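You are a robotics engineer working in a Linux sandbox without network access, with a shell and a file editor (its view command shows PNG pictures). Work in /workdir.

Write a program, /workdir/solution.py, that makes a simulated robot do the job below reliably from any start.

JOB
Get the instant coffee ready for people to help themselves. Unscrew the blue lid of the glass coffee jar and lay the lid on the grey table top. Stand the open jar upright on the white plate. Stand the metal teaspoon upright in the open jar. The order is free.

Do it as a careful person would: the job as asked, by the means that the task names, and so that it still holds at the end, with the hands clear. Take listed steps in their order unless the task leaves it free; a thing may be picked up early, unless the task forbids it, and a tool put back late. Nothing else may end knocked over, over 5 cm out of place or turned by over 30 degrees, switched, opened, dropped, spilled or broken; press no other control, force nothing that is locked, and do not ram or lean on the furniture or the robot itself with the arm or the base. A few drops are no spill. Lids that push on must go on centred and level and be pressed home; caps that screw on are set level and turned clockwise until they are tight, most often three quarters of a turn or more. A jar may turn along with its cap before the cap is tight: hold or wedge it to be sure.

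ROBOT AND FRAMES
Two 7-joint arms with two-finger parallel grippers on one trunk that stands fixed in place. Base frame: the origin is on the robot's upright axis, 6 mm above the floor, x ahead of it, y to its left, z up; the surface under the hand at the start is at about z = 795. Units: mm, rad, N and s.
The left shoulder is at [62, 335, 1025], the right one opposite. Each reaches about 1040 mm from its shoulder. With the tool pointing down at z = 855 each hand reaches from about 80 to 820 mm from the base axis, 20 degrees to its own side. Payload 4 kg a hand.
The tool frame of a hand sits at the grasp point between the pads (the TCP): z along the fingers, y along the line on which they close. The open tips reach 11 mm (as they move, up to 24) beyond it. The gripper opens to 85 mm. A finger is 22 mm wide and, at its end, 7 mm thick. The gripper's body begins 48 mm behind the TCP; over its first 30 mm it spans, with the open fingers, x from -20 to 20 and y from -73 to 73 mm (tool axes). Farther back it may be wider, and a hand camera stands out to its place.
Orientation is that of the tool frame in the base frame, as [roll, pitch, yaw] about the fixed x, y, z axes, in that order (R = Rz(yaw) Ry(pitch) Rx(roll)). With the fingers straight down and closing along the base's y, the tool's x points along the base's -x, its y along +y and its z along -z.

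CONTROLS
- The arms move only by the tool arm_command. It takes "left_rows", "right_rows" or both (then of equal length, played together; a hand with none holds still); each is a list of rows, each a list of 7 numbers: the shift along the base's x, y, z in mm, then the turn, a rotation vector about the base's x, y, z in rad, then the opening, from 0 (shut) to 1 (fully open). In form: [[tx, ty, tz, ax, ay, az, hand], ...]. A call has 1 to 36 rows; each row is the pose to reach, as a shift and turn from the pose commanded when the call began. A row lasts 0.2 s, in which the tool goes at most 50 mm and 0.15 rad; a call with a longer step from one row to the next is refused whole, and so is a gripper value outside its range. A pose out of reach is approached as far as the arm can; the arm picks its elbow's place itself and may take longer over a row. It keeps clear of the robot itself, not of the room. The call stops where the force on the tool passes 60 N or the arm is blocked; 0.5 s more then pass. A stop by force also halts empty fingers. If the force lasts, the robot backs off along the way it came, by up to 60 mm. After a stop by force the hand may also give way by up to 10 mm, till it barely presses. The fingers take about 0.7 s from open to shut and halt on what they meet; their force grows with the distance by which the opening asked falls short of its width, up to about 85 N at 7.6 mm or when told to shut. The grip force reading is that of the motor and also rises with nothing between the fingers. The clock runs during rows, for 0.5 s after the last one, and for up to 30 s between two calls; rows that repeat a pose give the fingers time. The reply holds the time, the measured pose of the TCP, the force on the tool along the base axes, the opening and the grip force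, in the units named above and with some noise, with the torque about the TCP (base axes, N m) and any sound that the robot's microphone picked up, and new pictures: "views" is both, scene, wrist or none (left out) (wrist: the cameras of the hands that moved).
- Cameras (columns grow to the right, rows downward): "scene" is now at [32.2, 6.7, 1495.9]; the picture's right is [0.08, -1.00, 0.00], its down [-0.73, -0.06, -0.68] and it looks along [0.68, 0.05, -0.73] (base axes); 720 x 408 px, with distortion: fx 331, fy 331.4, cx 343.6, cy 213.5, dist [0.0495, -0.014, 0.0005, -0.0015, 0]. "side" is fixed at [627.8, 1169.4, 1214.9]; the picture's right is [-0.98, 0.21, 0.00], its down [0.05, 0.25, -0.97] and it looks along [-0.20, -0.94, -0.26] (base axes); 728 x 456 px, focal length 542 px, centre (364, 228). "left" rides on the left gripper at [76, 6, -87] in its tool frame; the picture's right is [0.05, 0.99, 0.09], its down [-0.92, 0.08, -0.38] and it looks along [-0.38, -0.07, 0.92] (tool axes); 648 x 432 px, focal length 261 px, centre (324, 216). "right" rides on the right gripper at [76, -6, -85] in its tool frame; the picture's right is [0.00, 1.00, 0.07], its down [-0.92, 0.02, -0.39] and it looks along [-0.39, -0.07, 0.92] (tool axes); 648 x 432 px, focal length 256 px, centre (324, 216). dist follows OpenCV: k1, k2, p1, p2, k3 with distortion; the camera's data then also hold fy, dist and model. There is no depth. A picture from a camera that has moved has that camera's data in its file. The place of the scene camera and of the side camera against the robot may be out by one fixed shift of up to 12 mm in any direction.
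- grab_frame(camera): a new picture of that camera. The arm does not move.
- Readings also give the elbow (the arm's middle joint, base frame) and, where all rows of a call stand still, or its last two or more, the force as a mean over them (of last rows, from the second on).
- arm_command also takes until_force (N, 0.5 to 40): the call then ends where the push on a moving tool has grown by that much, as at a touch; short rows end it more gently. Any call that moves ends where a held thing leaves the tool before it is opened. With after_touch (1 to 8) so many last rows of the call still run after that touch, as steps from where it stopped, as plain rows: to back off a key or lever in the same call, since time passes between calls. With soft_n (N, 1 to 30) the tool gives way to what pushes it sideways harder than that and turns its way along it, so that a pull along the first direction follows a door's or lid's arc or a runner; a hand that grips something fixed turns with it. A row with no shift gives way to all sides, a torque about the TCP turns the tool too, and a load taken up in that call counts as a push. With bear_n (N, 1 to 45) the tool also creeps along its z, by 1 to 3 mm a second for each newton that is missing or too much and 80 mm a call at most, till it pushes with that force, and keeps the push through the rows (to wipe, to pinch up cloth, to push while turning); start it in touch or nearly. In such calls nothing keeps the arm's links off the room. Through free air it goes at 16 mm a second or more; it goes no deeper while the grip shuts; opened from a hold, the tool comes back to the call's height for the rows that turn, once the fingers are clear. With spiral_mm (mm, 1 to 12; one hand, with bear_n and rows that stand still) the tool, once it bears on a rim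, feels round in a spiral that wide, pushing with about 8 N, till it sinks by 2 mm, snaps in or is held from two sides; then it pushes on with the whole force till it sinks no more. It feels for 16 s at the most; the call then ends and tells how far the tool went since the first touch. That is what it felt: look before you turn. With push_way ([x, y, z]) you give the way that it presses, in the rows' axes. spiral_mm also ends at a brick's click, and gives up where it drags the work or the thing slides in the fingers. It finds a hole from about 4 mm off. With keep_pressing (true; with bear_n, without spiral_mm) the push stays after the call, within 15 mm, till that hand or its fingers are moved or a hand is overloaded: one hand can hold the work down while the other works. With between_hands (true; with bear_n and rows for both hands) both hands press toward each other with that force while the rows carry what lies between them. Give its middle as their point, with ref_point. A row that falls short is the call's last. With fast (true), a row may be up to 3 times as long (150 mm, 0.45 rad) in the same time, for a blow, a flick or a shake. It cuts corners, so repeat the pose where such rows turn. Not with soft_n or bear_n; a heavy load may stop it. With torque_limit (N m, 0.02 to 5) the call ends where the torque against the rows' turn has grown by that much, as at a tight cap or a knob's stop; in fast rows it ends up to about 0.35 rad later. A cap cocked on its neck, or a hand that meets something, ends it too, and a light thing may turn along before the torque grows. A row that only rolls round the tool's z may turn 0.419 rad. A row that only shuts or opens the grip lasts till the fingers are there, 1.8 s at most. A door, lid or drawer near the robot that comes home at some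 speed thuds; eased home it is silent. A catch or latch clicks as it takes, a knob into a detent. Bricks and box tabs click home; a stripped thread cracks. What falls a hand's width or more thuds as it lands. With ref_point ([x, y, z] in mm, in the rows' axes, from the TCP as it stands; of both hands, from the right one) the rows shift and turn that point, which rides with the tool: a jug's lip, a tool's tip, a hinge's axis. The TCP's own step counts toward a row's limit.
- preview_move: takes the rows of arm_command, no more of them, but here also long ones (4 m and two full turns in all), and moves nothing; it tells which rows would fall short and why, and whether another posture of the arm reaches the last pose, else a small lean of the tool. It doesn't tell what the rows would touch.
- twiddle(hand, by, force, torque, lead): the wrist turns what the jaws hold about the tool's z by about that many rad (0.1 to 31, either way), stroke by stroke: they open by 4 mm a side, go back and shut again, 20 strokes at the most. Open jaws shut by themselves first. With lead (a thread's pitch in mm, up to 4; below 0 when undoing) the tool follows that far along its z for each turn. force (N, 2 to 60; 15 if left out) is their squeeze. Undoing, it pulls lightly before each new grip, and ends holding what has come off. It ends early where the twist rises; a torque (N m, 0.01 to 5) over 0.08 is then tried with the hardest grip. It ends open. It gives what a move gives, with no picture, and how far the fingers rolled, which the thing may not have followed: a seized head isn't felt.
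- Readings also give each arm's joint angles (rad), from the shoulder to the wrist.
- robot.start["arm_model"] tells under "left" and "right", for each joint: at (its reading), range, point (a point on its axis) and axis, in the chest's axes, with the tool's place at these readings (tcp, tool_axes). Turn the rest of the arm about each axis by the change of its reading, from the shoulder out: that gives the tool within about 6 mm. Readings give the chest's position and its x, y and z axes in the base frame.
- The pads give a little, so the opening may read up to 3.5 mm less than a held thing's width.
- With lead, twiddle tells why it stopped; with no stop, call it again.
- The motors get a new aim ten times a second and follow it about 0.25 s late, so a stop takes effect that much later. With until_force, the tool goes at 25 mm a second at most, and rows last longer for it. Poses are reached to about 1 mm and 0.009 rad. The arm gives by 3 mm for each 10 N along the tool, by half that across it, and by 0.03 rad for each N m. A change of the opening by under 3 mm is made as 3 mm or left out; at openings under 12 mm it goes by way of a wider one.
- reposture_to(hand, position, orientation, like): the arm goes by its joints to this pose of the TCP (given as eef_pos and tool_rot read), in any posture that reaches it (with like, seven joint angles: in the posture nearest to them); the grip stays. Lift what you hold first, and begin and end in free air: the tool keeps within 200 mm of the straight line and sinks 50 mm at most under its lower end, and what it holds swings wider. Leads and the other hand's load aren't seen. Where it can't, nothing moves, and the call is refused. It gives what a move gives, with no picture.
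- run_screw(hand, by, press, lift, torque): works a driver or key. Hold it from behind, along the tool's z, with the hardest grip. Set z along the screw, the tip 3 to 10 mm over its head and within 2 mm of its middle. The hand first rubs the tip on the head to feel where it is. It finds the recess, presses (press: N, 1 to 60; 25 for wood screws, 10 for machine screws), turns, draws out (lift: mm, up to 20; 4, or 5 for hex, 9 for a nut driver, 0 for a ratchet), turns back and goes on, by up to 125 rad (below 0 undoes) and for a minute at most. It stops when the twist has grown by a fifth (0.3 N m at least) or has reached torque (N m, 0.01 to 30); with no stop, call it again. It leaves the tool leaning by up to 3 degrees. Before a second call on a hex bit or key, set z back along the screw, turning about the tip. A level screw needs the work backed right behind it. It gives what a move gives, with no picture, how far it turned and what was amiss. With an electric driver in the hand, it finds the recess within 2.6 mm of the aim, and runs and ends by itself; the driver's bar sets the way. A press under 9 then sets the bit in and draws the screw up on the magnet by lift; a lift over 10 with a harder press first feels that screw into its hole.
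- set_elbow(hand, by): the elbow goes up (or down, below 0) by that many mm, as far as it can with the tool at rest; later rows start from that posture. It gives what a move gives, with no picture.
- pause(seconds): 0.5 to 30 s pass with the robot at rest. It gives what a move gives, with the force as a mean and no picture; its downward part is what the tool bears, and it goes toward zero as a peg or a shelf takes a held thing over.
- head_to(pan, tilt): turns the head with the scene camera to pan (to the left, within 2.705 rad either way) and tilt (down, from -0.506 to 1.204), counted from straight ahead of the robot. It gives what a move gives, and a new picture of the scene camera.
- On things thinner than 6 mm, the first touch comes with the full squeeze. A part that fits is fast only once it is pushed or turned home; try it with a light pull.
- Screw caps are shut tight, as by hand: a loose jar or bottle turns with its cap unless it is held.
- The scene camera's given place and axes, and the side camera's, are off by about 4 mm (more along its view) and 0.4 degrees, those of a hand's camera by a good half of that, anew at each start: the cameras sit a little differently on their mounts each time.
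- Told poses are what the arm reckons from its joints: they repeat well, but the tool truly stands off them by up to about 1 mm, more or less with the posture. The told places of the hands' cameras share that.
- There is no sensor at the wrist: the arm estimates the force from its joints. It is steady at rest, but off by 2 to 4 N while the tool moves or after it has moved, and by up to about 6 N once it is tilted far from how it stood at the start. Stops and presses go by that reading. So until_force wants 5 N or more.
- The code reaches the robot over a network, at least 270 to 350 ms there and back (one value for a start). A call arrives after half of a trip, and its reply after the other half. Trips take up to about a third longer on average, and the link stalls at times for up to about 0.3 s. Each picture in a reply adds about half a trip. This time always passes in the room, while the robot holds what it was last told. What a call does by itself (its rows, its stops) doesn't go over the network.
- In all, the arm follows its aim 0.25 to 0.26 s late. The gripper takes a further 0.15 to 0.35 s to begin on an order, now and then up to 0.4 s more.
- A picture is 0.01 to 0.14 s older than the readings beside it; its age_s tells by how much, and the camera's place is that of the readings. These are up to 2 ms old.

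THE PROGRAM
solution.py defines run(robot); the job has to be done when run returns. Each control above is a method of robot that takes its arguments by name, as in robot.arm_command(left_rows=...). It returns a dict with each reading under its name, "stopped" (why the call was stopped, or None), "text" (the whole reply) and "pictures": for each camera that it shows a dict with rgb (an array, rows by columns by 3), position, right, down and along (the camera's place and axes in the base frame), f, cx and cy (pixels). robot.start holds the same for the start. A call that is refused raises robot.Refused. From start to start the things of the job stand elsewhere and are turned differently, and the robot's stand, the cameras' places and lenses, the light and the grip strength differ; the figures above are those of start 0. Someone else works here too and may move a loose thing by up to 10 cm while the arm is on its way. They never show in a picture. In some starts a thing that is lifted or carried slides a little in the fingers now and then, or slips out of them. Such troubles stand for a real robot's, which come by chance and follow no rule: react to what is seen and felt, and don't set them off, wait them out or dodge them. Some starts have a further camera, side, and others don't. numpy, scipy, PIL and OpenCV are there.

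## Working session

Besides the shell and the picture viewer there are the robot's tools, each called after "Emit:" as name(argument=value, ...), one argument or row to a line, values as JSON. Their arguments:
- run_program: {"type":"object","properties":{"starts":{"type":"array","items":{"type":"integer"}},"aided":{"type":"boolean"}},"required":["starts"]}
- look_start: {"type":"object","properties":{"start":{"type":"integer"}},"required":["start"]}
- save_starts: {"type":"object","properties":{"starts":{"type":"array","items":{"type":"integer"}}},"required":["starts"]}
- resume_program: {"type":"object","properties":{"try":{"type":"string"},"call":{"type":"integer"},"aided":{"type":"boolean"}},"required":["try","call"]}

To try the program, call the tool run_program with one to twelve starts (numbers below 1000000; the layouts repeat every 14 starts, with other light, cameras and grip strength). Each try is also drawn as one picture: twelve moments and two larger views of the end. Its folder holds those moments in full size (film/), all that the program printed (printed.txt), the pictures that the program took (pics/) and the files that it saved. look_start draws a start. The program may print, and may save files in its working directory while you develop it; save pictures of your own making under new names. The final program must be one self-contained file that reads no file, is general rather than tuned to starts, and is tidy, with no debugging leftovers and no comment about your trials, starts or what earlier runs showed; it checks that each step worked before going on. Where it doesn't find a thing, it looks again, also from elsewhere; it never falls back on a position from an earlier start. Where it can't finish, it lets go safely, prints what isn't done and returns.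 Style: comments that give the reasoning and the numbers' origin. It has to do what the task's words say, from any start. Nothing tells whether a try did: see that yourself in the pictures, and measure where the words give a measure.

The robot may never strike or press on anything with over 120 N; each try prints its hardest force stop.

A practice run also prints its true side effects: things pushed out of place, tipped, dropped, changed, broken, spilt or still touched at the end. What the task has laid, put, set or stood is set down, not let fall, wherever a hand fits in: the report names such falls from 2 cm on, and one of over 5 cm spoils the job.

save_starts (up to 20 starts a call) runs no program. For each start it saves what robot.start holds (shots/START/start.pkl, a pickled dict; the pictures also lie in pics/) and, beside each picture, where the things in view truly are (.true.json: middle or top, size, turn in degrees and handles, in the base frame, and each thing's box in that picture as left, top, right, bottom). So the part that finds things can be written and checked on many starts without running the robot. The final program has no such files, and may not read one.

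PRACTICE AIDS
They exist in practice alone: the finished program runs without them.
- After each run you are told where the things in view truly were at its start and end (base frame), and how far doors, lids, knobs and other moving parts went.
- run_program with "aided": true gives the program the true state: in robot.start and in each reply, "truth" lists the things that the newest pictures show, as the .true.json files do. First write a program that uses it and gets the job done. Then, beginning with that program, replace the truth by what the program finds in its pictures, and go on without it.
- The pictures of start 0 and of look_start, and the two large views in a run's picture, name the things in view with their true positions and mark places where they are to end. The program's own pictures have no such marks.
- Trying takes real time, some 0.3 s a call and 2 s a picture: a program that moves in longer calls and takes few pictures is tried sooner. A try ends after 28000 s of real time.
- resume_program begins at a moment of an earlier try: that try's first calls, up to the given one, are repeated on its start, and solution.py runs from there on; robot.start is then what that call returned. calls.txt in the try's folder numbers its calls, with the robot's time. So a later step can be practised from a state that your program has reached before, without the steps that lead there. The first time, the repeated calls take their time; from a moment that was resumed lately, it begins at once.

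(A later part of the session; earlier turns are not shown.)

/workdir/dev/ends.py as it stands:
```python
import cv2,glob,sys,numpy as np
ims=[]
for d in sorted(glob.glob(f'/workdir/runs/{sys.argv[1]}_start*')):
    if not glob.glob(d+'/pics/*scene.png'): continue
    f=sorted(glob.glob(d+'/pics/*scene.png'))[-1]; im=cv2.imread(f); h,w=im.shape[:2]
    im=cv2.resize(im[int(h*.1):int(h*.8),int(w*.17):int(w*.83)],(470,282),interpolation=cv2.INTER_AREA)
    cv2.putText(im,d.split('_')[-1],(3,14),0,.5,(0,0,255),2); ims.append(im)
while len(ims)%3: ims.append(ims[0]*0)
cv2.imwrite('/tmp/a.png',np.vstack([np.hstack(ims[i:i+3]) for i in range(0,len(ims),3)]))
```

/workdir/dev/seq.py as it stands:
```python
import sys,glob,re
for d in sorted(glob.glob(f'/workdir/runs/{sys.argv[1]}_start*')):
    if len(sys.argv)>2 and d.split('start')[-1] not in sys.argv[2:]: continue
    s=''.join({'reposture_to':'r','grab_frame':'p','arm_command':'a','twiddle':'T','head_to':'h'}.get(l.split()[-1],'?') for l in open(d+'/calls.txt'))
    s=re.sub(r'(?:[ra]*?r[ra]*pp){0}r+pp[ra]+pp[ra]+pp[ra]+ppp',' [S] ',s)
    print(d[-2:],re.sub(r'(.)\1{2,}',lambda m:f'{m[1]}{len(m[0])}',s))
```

Emit:
run_program(
  starts=[183,187,188,189,190,191,192,193,194,195,196,197],
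)

```text
start 183: the program ran to its end; ended at 397 s after 142 calls; force stops 0; side effects: none; picture: runs/067_start183/film.png
truly, at the start (base frame, mm): coffee jar middle [573.0, 147.0, 885.0], turned -58.0 degrees; sorting table top top [462.0, -41.0, 803.0], turned -89.0 degrees; side plate middle [636.0, 339.0, 813.0], turned 102.0 degrees; teaspoon middle [623.0, -104.0, 810.0], turned -3.0 degrees; lid middle [572.0, 147.0, 957.0], turned -58.0 degrees; original contract middle [393.0, -192.0, 805.0], turned -87.0 degrees; requisition form middle [340.0, 88.0, 803.0], its own corners [[207.0, 203.0, 803.0], [195.0, -12.0, 804.0], [473.0, -28.0, 803.0], [486.0, 187.0, 803.0]], 100% lying open; circular middle [337.0, 358.0, 803.0], its own corners [[191.0, 456.0, 803.0], [205.0, 241.0, 803.0], [483.0, 259.0, 803.0], [470.0, 474.0, 803.0]], 100% lying open
truly, at the end (base frame, mm): coffee jar middle [638.0, 336.0, 891.0], turned -41.0 degrees; sorting table top top [462.0, -41.0, 803.0], turned -89.0 degrees; side plate middle [636.0, 339.0, 813.0], turned 102.0 degrees; teaspoon middle [642.0, 331.0, 891.0], turned -107.0 degrees; blank paper block middle [366.0, -436.0, 818.0], turned -84.0 degrees; mug middle [715.0, -423.0, 851.0], turned -64.0 degrees; circular middle [337.0, 358.0, 803.0], its own corners [[191.0, 456.0, 803.0], [205.0, 241.0, 803.0], [483.0, 259.0, 803.0], [470.0, 474.0, 803.0]], 100% lying open
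Done: the lid lies on the table, and the jar stands on the plate with the spoon in it.

start 187: the program ran to its end; ended at 385 s after 137 calls; force stops 0; side effects: none; picture: runs/067_start187/film.png
truly, at the start (base frame, mm): coffee jar middle [436.0, 226.0, 881.0], turned 20.0 degrees; sorting table top top [597.0, -17.0, 799.0], turned 87.0 degrees; side plate middle [430.0, -225.0, 809.0], turned 99.0 degrees; teaspoon middle [413.0, 70.0, 806.0], turned 104.0 degrees; lid middle [436.0, 226.0, 954.0], turned 108.0 degrees; mug middle [433.0, 394.0, 847.0], turned 81.0 degrees; requisition form middle [710.0, -153.0, 800.0], its own corners [[836.0, -277.0, 799.0], [862.0, -62.0, 800.0], [585.0, -29.0, 799.0], [559.0, -243.0, 799.0]], 100% lying open
truly, at the end (base frame, mm): coffee jar middle [430.0, -223.0, 887.0], turned 20.0 degrees; sorting table top top [597.0, -17.0, 799.0], turned 87.0 degrees; side plate middle [430.0, -225.0, 809.0], turned 99.0 degrees; teaspoon middle [432.0, -215.0, 889.0], turned 101.0 degrees; mug middle [433.0, 394.0, 847.0], turned 81.0 degrees; circular middle [697.0, -422.0, 800.0], its own corners [[837.0, -530.0, 799.0], [836.0, -314.0, 800.0], [557.0, -315.0, 799.0], [558.0, -531.0, 799.0]], 100% lying open
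Done: the lid lies on the table, and the jar stands on the plate with the spoon in it.

start 188: the program ran to its end; ended at 416 s after 138 calls; force stops 0; side effects: none; picture: runs/067_start188/film.png
truly, at the start (base frame, mm): coffee jar middle [743.0, -48.0, 889.0], turned -55.0 degrees; sorting table top top [529.0, 14.0, 808.0], turned -93.0 degrees; side plate middle [748.0, 311.0, 817.0], turned -140.0 degrees; teaspoon middle [665.0, -260.0, 815.0], turned -125.0 degrees; requisition form middle [415.0, 150.0, 808.0], its own corners [[290.0, 274.0, 808.0], [264.0, 59.0, 808.0], [541.0, 26.0, 808.0], [567.0, 241.0, 808.0]], 100% lying open; original contract middle [405.0, -110.0, 809.0], turned -94.0 degrees; blank paper block middle [386.0, -443.0, 822.0], turned -93.0 degrees; circular middle [429.0, 420.0, 808.0], its own corners [[289.0, 527.0, 808.0], [290.0, 311.0, 808.0], [569.0, 312.0, 808.0], [568.0, 528.0, 808.0]], 100% lying open; lid middle [743.0, -48.0, 962.0], turned -2.0 degrees
truly, at the end (base frame, mm): coffee jar middle [750.0, 310.0, 895.0], turned -38.0 degrees; sorting table top top [529.0, 14.0, 808.0], turned -93.0 degrees; side plate middle [748.0, 311.0, 817.0], turned -140.0 degrees; teaspoon middle [749.0, 306.0, 897.0], turned -59.0 degrees; mug middle [657.0, -447.0, 855.0], turned -36.0 degrees; blank paper block middle [386.0, -443.0, 822.0], turned -93.0 degrees; circular middle [429.0, 420.0, 808.0], its own corners [[289.0, 527.0, 808.0], [290.0, 311.0, 808.0], [569.0, 312.0, 808.0], [568.0, 528.0, 808.0]], 100% lying open
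Done: the lid lies on the table, and the jar stands on the plate with the spoon in it.

start 189: the program ran to its end; ended at 394 s after 132 calls; force stops 0; side effects: none; picture: runs/067_start189/film.png
truly, at the start (base frame, mm): coffee jar middle [638.0, -32.0, 882.0], turned -80.0 degrees; sorting table top top [543.0, -26.0, 800.0], turned -89.0 degrees; side plate middle [746.0, 177.0, 810.0], turned 36.0 degrees; teaspoon middle [661.0, -301.0, 807.0], turned 8.0 degrees; lid middle [638.0, -32.0, 954.0], turned -39.0 degrees; requisition form middle [421.0, 102.0, 800.0], its own corners [[288.0, 217.0, 800.0], [276.0, 2.0, 800.0], [555.0, -13.0, 800.0], [566.0, 203.0, 800.0]], 100% lying open; original contract middle [427.0, -230.0, 802.0], turned -87.0 degrees
truly, at the end (base frame, mm): coffee jar middle [749.0, 175.0, 888.0], turned -55.0 degrees; sorting table top top [543.0, -26.0, 800.0], turned -89.0 degrees; side plate middle [746.0, 177.0, 810.0], turned 36.0 degrees; teaspoon middle [749.0, 170.0, 890.0], turned -52.0 degrees; blank paper block middle [426.0, -491.0, 815.0], turned -98.0 degrees; circular middle [417.0, 372.0, 800.0], its own corners [[270.0, 470.0, 800.0], [285.0, 255.0, 800.0], [563.0, 274.0, 800.0], [548.0, 490.0, 800.0]], 100% lying open; mug middle [712.0, -493.0, 848.0], turned -148.0 degrees
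Done: the lid lies on the table, and the jar stands on the plate with the spoon in it.

start 190: the program ran to its end; ended at 606 s after 220 calls; force stops 0; side effects: none; picture: runs/067_start190/film.png
truly, at the start (base frame, mm): coffee jar middle [757.0, -220.0, 872.0], turned -164.0 degrees; sorting table top top [496.0, -26.0, 790.0], turned -94.0 degrees; side plate middle [691.0, -9.0, 800.0], turned -67.0 degrees; teaspoon middle [598.0, -363.0, 797.0], turned 166.0 degrees; requisition form middle [384.0, 111.0, 791.0], its own corners [[260.0, 237.0, 791.0], [231.0, 23.0, 791.0], [508.0, -14.0, 791.0], [537.0, 200.0, 791.0]], 100% lying open; original contract middle [365.0, -164.0, 792.0], turned -92.0 degrees; lid middle [757.0, -220.0, 944.0], turned -164.0 degrees
truly, at the end (base frame, mm): coffee jar middle [693.0, -8.0, 878.0], turned -146.0 degrees; sorting table top top [496.0, -26.0, 790.0], turned -94.0 degrees; side plate middle [691.0, -9.0, 800.0], turned -67.0 degrees; teaspoon middle [692.0, -14.0, 882.0], turned -51.0 degrees; mug middle [637.0, -477.0, 838.0], turned -144.0 degrees; blank paper block middle [342.0, -459.0, 805.0], turned -90.0 degrees; circular middle [401.0, 381.0, 791.0], its own corners [[262.0, 490.0, 791.0], [260.0, 274.0, 791.0], [539.0, 271.0, 791.0], [541.0, 487.0, 791.0]], 100% lying open
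Setback: stopped in row 5 (right hand): the held thing left the tool; the commanded pose is now the measured one
Setback: stopped (right hand): the held thing left the tool; the commanded pose is now the measured one
Setback: the spoon met the jar's rim
Done: the lid lies on the table, and the jar stands on the plate with the spoon in it.

start 191: the program ran to its end; ended at 468 s after 165 calls; force stops 0; side effects: none; picture: runs/067_start191/film.png
truly, at the start (base frame, mm): coffee jar middle [632.0, -65.0, 872.0], turned -165.0 degrees; sorting table top top [454.0, -9.0, 790.0], turned -91.0 degrees; side plate middle [646.0, 331.0, 800.0], turned -25.0 degrees; teaspoon middle [601.0, -222.0, 797.0], turned 165.0 degrees; lid middle [632.0, -65.0, 944.0], turned -85.0 degrees; requisition form middle [336.0, 123.0, 790.0], its own corners [[206.0, 242.0, 790.0], [188.0, 27.0, 790.0], [466.0, 4.0, 790.0], [484.0, 219.0, 790.0]], 100% lying open; original contract middle [405.0, -151.0, 792.0], turned -97.0 degrees; blank paper block middle [378.0, -471.0, 805.0], turned -89.0 degrees
truly, at the end (base frame, mm): coffee jar middle [650.0, 328.0, 878.0], turned -140.0 degrees; sorting table top top [454.0, -9.0, 790.0], turned -91.0 degrees; side plate middle [646.0, 332.0, 800.0], turned -25.0 degrees; teaspoon middle [650.0, 321.0, 882.0], turned -102.0 degrees; blank paper block middle [378.0, -471.0, 805.0], turned -89.0 degrees; mug middle [665.0, -424.0, 838.0], turned -136.0 degrees; lid middle [556.0, -315.0, 803.0], turned -71.0 degrees; circular middle [340.0, 393.0, 790.0], its own corners [[196.0, 496.0, 790.0], [204.0, 280.0, 790.0], [483.0, 290.0, 790.0], [475.0, 506.0, 790.0]], 100% lying open
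Setback: the fingers missed the spoon
Done: the lid lies on the table, and the jar stands on the plate with the spoon in it.

start 192: the program ran to its end; ended at 388 s after 140 calls; force stops 0; side effects: none; picture: runs/067_start192/film.png
truly, at the start (base frame, mm): coffee jar middle [724.0, -106.0, 881.0], turned 75.0 degrees; sorting table top top [621.0, -125.0, 800.0], turned -85.0 degrees; side plate middle [751.0, 166.0, 809.0], turned 43.0 degrees; teaspoon middle [849.0, -150.0, 807.0], turned -95.0 degrees; lid middle [724.0, -106.0, 953.0], turned 75.0 degrees; requisition form middle [490.0, -7.0, 800.0], its own corners [[348.0, 98.0, 800.0], [353.0, -118.0, 800.0], [632.0, -112.0, 800.0], [627.0, 104.0, 800.0]], 100% lying open; circular middle [465.0, 262.0, 800.0], its own corners [[312.0, 349.0, 800.0], [343.0, 135.0, 800.0], [619.0, 175.0, 800.0], [588.0, 389.0, 800.0]], 100% lying open; original contract middle [608.0, -311.0, 801.0], turned -90.0 degrees
truly, at the end (base frame, mm): coffee jar middle [749.0, 160.0, 887.0], turned 59.0 degrees; sorting table top top [621.0, -125.0, 800.0], turned -85.0 degrees; side plate middle [751.0, 166.0, 809.0], turned 43.0 degrees; teaspoon middle [742.0, 159.0, 895.0], turned -97.0 degrees; blank paper block middle [594.0, -572.0, 814.0], turned -94.0 degrees; lid middle [658.0, 321.0, 812.0], turned 41.0 degrees; original contract middle [608.0, -311.0, 801.0], turned -90.0 degrees; circular middle [465.0, 262.0, 800.0], its own corners [[312.0, 349.0, 800.0], [343.0, 135.0, 800.0], [619.0, 175.0, 800.0], [588.0, 389.0, 800.0]], 100% lying open
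Done: the lid lies on the table, and the jar stands on the plate with the spoon in it.

start 193: the program ran to its end; ended at 403 s after 140 calls; force stops 0; side effects: none; picture: runs/067_start193/film.png
truly, at the start (base frame, mm): coffee jar middle [713.0, 47.0, 878.0], turned -147.0 degrees; sorting table top top [492.0, 92.0, 796.0], turned -85.0 degrees; side plate middle [627.0, 460.0, 806.0], turned -12.0 degrees; teaspoon middle [762.0, -126.0, 803.0], turned -53.0 degrees; original contract middle [494.0, -38.0, 798.0], turned -79.0 degrees; requisition form middle [361.0, 210.0, 797.0], its own corners [[219.0, 315.0, 797.0], [224.0, 99.0, 797.0], [503.0, 106.0, 797.0], [498.0, 322.0, 797.0]], 100% lying open; blank paper block middle [515.0, -310.0, 811.0], turned -78.0 degrees
truly, at the end (base frame, mm): coffee jar middle [623.0, 455.0, 884.0], turned -121.0 degrees; sorting table top top [492.0, 92.0, 796.0], turned -85.0 degrees; side plate middle [628.0, 460.0, 806.0], turned -12.0 degrees; teaspoon middle [622.0, 448.0, 890.0], turned -70.0 degrees; blank paper block middle [515.0, -310.0, 811.0], turned -78.0 degrees; circular middle [335.0, 479.0, 797.0], its own corners [[182.0, 566.0, 797.0], [213.0, 352.0, 797.0], [489.0, 393.0, 797.0], [458.0, 606.0, 797.0]], 100% lying open
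Done: the lid lies on the table, and the jar stands on the plate with the spoon in it.

start 194: the program ran to its end; ended at 495 s after 166 calls; force stops 0; side effects: none; picture: runs/067_start194/film.png
truly, at the start (base frame, mm): coffee jar middle [724.0, -82.0, 877.0], turned -116.0 degrees; sorting table top top [610.0, -96.0, 796.0], turned -97.0 degrees; side plate middle [804.0, 267.0, 806.0], turned 74.0 degrees; teaspoon middle [770.0, -281.0, 803.0], turned 128.0 degrees; requisition form middle [507.0, 47.0, 796.0], its own corners [[391.0, 180.0, 796.0], [349.0, -32.0, 796.0], [623.0, -85.0, 796.0], [665.0, 127.0, 796.0]], 100% lying open; original contract middle [508.0, -266.0, 798.0], turned -118.0 degrees
truly, at the end (base frame, mm): coffee jar middle [805.0, 265.0, 883.0], turned -88.0 degrees; sorting table top top [610.0, -96.0, 796.0], turned -97.0 degrees; side plate middle [804.0, 267.0, 806.0], turned 74.0 degrees; teaspoon middle [802.0, 267.0, 896.0], turned -45.0 degrees; blank paper block middle [418.0, -545.0, 811.0], turned -98.0 degrees; circular middle [540.0, 315.0, 796.0], its own corners [[408.0, 433.0, 796.0], [393.0, 217.0, 796.0], [672.0, 198.0, 796.0], [687.0, 413.0, 796.0]], 100% lying open; original contract middle [508.0, -266.0, 798.0], turned -118.0 degrees; mug middle [713.0, -593.0, 843.0], turned -46.0 degrees
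Setback: the fingers missed the spoon
Done: the lid lies on the table, and the jar stands on the plate with the spoon in it.

start 195: the program ran to its end; ended at 409 s after 143 calls; force stops 0; side effects: none; picture: runs/067_start195/film.png
truly, at the start (base frame, mm): coffee jar middle [684.0, -80.0, 883.0], turned -60.0 degrees; sorting table top top [513.0, 0.0, 801.0], turned -94.0 degrees; side plate middle [717.0, 375.0, 811.0], turned 169.0 degrees; teaspoon middle [603.0, -205.0, 808.0], turned 82.0 degrees; requisition form middle [404.0, 139.0, 802.0], its own corners [[282.0, 266.0, 802.0], [250.0, 53.0, 802.0], [526.0, 12.0, 802.0], [558.0, 225.0, 802.0]], 100% lying open; original contract middle [422.0, -108.0, 803.0], turned -95.0 degrees; lid middle [684.0, -80.0, 955.0], turned -46.0 degrees
truly, at the end (base frame, mm): coffee jar middle [716.0, 378.0, 889.0], turned -20.0 degrees; sorting table top top [513.0, 0.0, 801.0], turned -94.0 degrees; side plate middle [717.0, 375.0, 811.0], turned 169.0 degrees; teaspoon middle [712.0, 370.0, 894.0], turned -123.0 degrees; blank paper block middle [380.0, -446.0, 816.0], turned -101.0 degrees; circular middle [425.0, 408.0, 802.0], its own corners [[288.0, 520.0, 802.0], [283.0, 304.0, 802.0], [562.0, 297.0, 802.0], [567.0, 512.0, 802.0]], 100% lying open; mug middle [717.0, -366.0, 849.0], turned -90.0 degrees
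Done: the lid lies on the table, and the jar stands on the plate with the spoon in it.

start 196: the program ran to its end; ended at 406 s after 140 calls; force stops 0; side effects: none; picture: runs/067_start196/film.png
truly, at the start (base frame, mm): coffee jar middle [738.0, 64.0, 876.0], turned -178.0 degrees; sorting table top top [524.0, 60.0, 795.0], turned -85.0 degrees; side plate middle [694.0, 361.0, 804.0], turned 163.0 degrees; teaspoon middle [661.0, -61.0, 802.0], turned 92.0 degrees; original contract middle [461.0, -126.0, 796.0], turned -76.0 degrees; requisition form middle [394.0, 180.0, 795.0], its own corners [[253.0, 287.0, 795.0], [255.0, 71.0, 795.0], [534.0, 74.0, 795.0], [532.0, 290.0, 795.0]], 100% lying open; lid middle [738.0, 64.0, 948.0], turned -178.0 degrees
truly, at the end (base frame, mm): coffee jar middle [699.0, 364.0, 882.0], turned -162.0 degrees; sorting table top top [524.0, 60.0, 795.0], turned -85.0 degrees; side plate middle [694.0, 361.0, 804.0], turned 163.0 degrees; teaspoon middle [701.0, 362.0, 885.0], turned -79.0 degrees; blank paper block middle [422.0, -409.0, 809.0], turned -89.0 degrees; circular middle [372.0, 449.0, 795.0], its own corners [[220.0, 538.0, 795.0], [248.0, 324.0, 795.0], [525.0, 361.0, 795.0], [496.0, 575.0, 795.0]], 100% lying open; mug middle [681.0, -306.0, 842.0], turned -92.0 degrees
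Done: the lid lies on the table, and the jar stands on the plate with the spoon in it.

start 197: the program ran to its end; ended at 407 s after 142 calls; force stops 0; side effects: none; picture: runs/067_start197/film.png
truly, at the start (base frame, mm): coffee jar middle [573.0, 147.0, 885.0], turned -58.0 degrees; sorting table top top [462.0, -41.0, 803.0], turned -89.0 degrees; side plate middle [636.0, 339.0, 813.0], turned 102.0 degrees; teaspoon middle [623.0, -104.0, 810.0], turned -3.0 degrees; lid middle [572.0, 147.0, 957.0], turned -58.0 degrees; requisition form middle [340.0, 88.0, 803.0], its own corners [[207.0, 203.0, 803.0], [195.0, -12.0, 804.0], [473.0, -28.0, 803.0], [486.0, 187.0, 803.0]], 100% lying open; original contract middle [393.0, -192.0, 805.0], turned -87.0 degrees; circular middle [337.0, 358.0, 803.0], its own corners [[191.0, 456.0, 803.0], [205.0, 241.0, 803.0], [483.0, 259.0, 803.0], [470.0, 474.0, 803.0]], 100% lying open
truly, at the end (base frame, mm): coffee jar middle [638.0, 340.0, 891.0], turned -39.0 degrees; sorting table top top [462.0, -41.0, 803.0], turned -89.0 degrees; side plate middle [636.0, 339.0, 813.0], turned 102.0 degrees; teaspoon middle [637.0, 334.0, 893.0], turned -92.0 degrees; blank paper block middle [366.0, -436.0, 818.0], turned -84.0 degrees; mug middle [715.0, -423.0, 851.0], turned -64.0 degrees; circular middle [337.0, 358.0, 803.0], its own corners [[191.0, 456.0, 803.0], [205.0, 241.0, 803.0], [483.0, 259.0, 803.0], [470.0, 474.0, 803.0]], 100% lying open
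Done: the lid lies on the table, and the jar stands on the plate with the spoon in it.
```

```bash
cd /workdir && cmp solution.py dev/final_067.py && echo same; python dev/ends.py 067 && python dev/seq.py 067 190 191 194; sed -n 112,132p runs/066_start183/calls.txt | tr '\n' ';' | tr -s ' '; echo; ls runs/067_start190/pics | grep png | tr '\n' ' '
```

```text
same
90 h [S] r4papa5rpaaTa3ra7raarpa8 [S] rpa8ra [S] rpa7rara [S] rpa7rara5r4ppa3ra [S] rrppaapa6rra [S] 
91 h [S] r3papaarpaaTa3ra7raarpa8 [S] rpa8ra [S] rpara6rrara5r5ppaapa6rrara [S] 
94 h [S] r3papa5rpaaTa3ra7raarrpa8 [S] rpa8ra [S] rpara6rara5r4ppaapa6rara [S] 
112 331.4 s grab_frame;113 331.9 s grab_frame;114 332.8 s grab_frame;115 354.4 s reposture_to;116 354.7 s grab_frame;117 361.4 s arm_command;118 362.5 s reposture_to;119 363.9 s arm_command;120 365.8 s arm_command;121 369.3 s arm_command;122 370.4 s arm_command;123 372.2 s arm_command;124 374.0 s arm_command;125 377.0 s reposture_to;126 378.6 s arm_command;127 383.5 s reposture_to;128 385.7 s arm_command;129 390.2 s reposture_to;130 394.6 s reposture_to;131 395.0 s grab_frame;132 395.5 s grab_frame;
000_left.png 000_right.png 000_scene.png 000_side.png 001_scene.png 009_left.png 010_right.png 014_left.png 015_right.png 019_left.png 020_right.png 024_left.png 025_right.png 026_scene.png 033_right.png 036_right.png 046_left.png 070_left.png 089_left.png 090_right.png 093_left.png 094_right.png 098_left.png 099_right.png 102_left.png 103_right.png 104_scene.png 107_right.png 122_left.png 123_right.png 126_left.png 127_right.png 131_left.png 132_right.png 135_left.png 136_right.png 137_scene.png 140_right.png 155_left.png 157_right.png 160_left.png 161_right.png 164_left.png 165_right.png 168_left.png 169_right.png 170_scene.png 172_right.png 195_right.png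 196_left.png 206_left.png 207_right.png 210_left.png 211_right.png 214_left.png 215_right.png 218_left.png 219_right.png 220_scene.png 223_right.png 224_left.png 227_left.png 240_left.png 242_right.png 245_left.png 246_right.png 249_left.png 250_right.png 253_left.png 254_right.png 255_scene.png 
```

View /tmp/a.png

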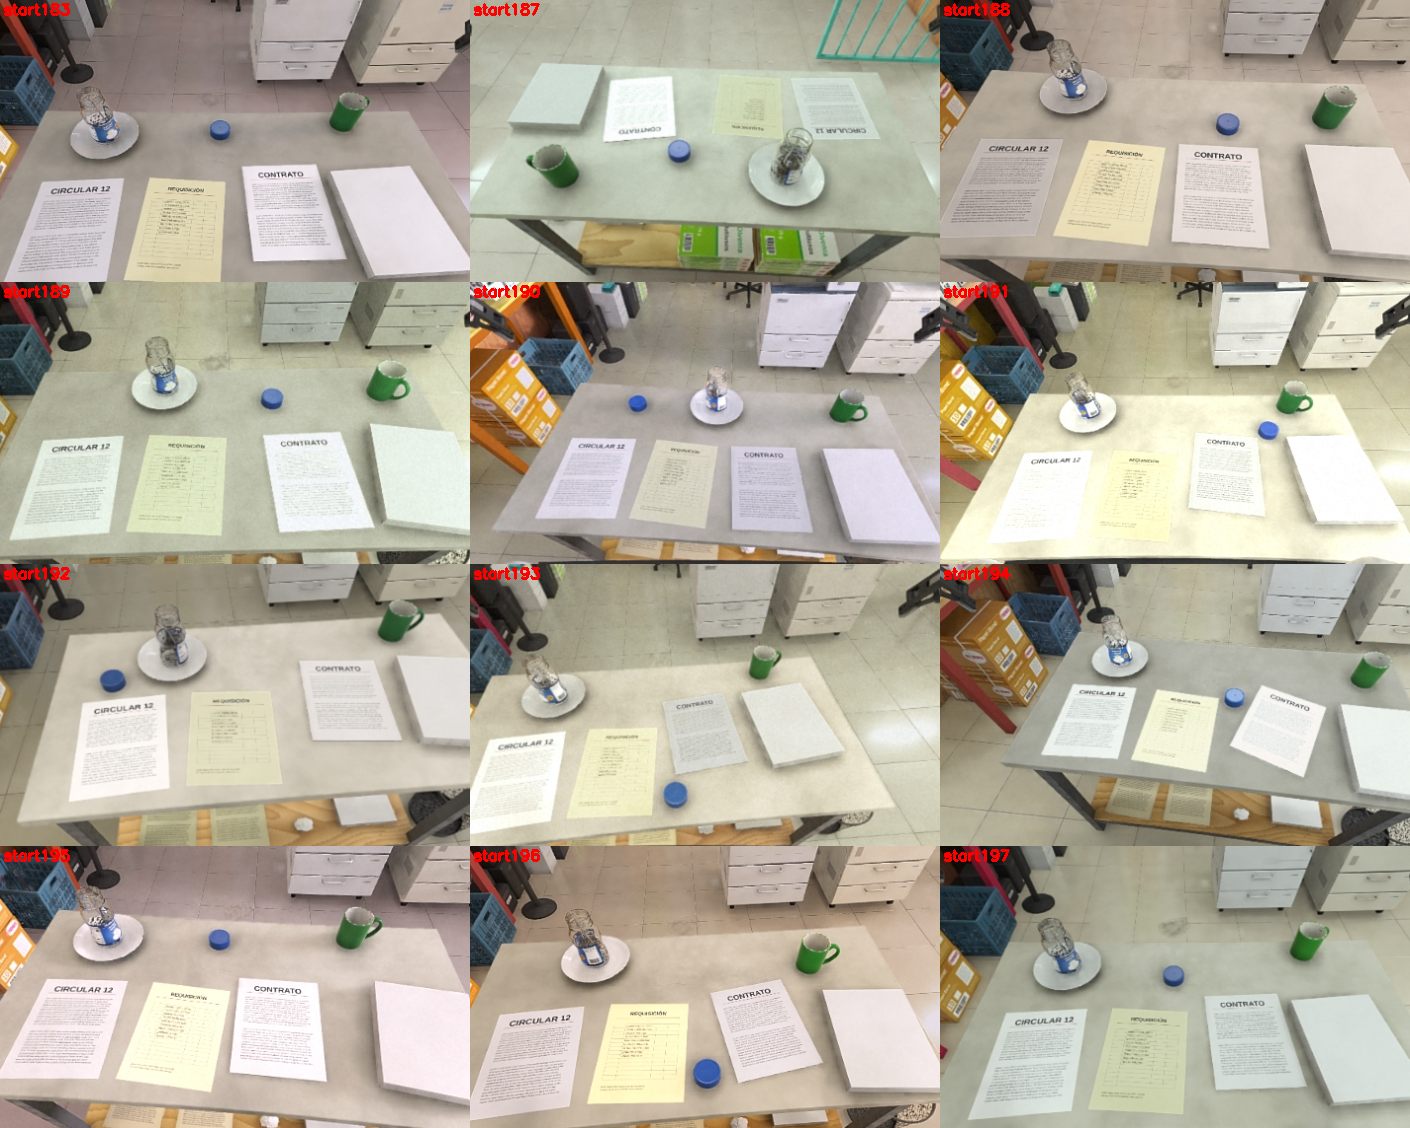

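View /workdir/runs/067_start190/film.png

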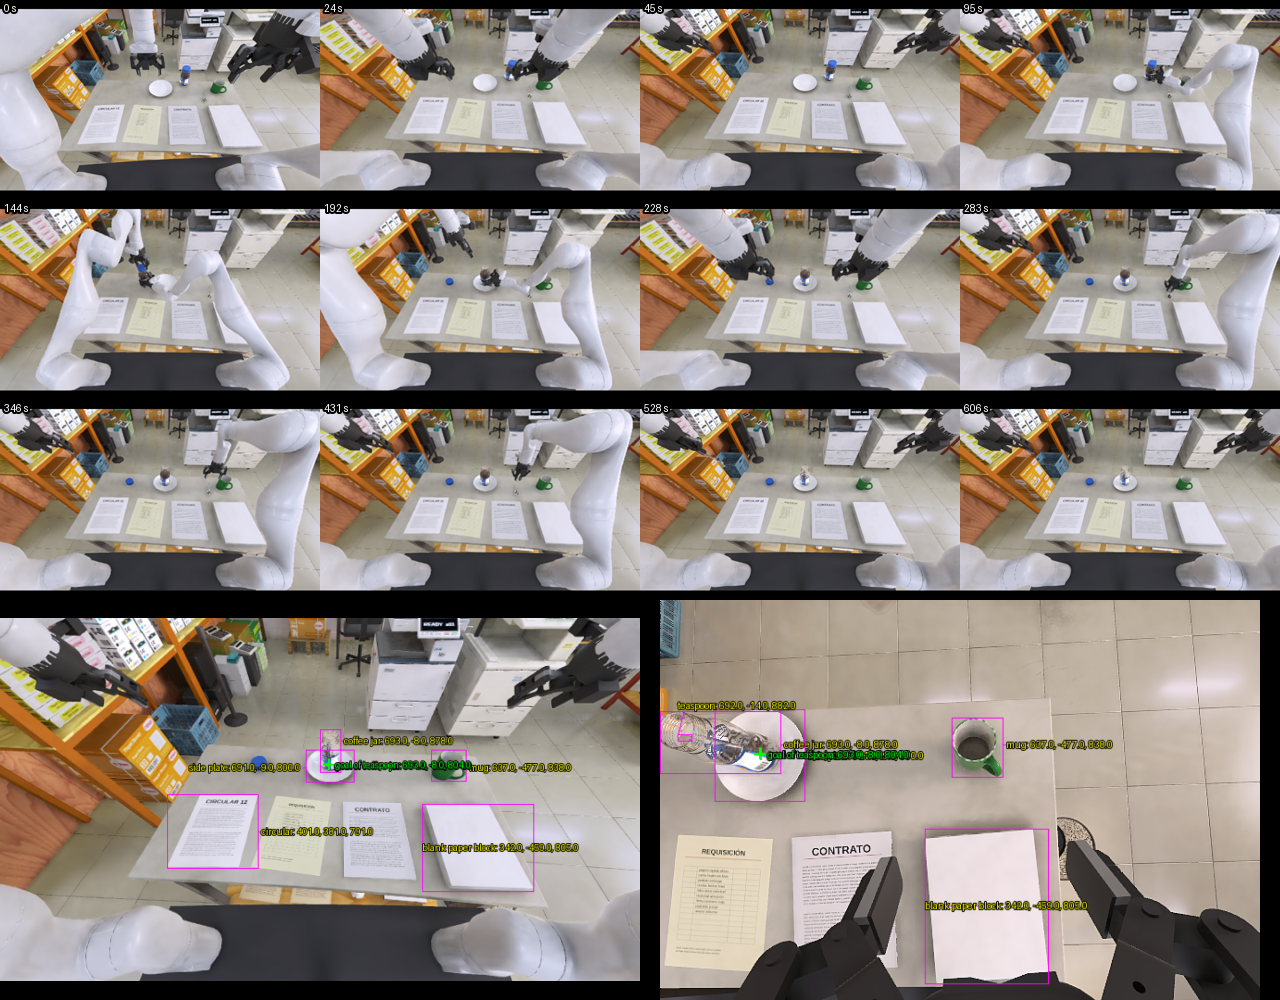

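Emit:
resume_program(
  try="066_start183",
  call=128,
)

```text
start 183: the program ran to its end; ended at 643 s after 109 calls; force stops 0; side effects: none; picture: runs/068_start183/film.png
truly, at the start (base frame, mm): coffee jar middle [573.0, 147.0, 885.0], turned -58.0 degrees; sorting table top top [462.0, -41.0, 803.0], turned -89.0 degrees; side plate middle [636.0, 339.0, 813.0], turned 102.0 degrees; teaspoon middle [623.0, -104.0, 810.0], turned -3.0 degrees; lid middle [572.0, 147.0, 957.0], turned -58.0 degrees; original contract middle [393.0, -192.0, 805.0], turned -87.0 degrees; requisition form middle [340.0, 88.0, 803.0], its own corners [[207.0, 203.0, 803.0], [195.0, -12.0, 804.0], [473.0, -28.0, 803.0], [486.0, 187.0, 803.0]], 100% lying open; circular middle [337.0, 358.0, 803.0], its own corners [[191.0, 456.0, 803.0], [205.0, 241.0, 803.0], [483.0, 259.0, 803.0], [470.0, 474.0, 803.0]], 100% lying open
truly, at the end (base frame, mm): coffee jar middle [639.0, 336.0, 891.0], turned -33.0 degrees; sorting table top top [462.0, -41.0, 803.0], turned -89.0 degrees; side plate middle [636.0, 339.0, 813.0], turned 102.0 degrees; teaspoon middle [641.0, 336.0, 896.0], turned -106.0 degrees; blank paper block middle [366.0, -436.0, 818.0], turned -84.0 degrees; mug middle [715.0, -423.0, 851.0], turned -64.0 degrees; circular middle [337.0, 358.0, 803.0], its own corners [[191.0, 456.0, 803.0], [205.0, 241.0, 803.0], [483.0, 259.0, 803.0], [470.0, 474.0, 803.0]], 100% lying open
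Done: the lid lies on the table, and the jar stands on the plate with the spoon in it.
```

```bash
cd /workdir && cmp solution.py dev/final_067.py && echo same; grep -nE "open\(|pickle|truth|imwrite|note\(|HOOK|time\.sleep" solution.py; grep -niE "#.*(trial|start [0-9]|earlier run|tries showed)" solution.py; python -m py_compile solution.py && echo compiles
```

```text
same
390:                # The two samples lie one search step apart, so that no edge falls between the trials.
compiles
```

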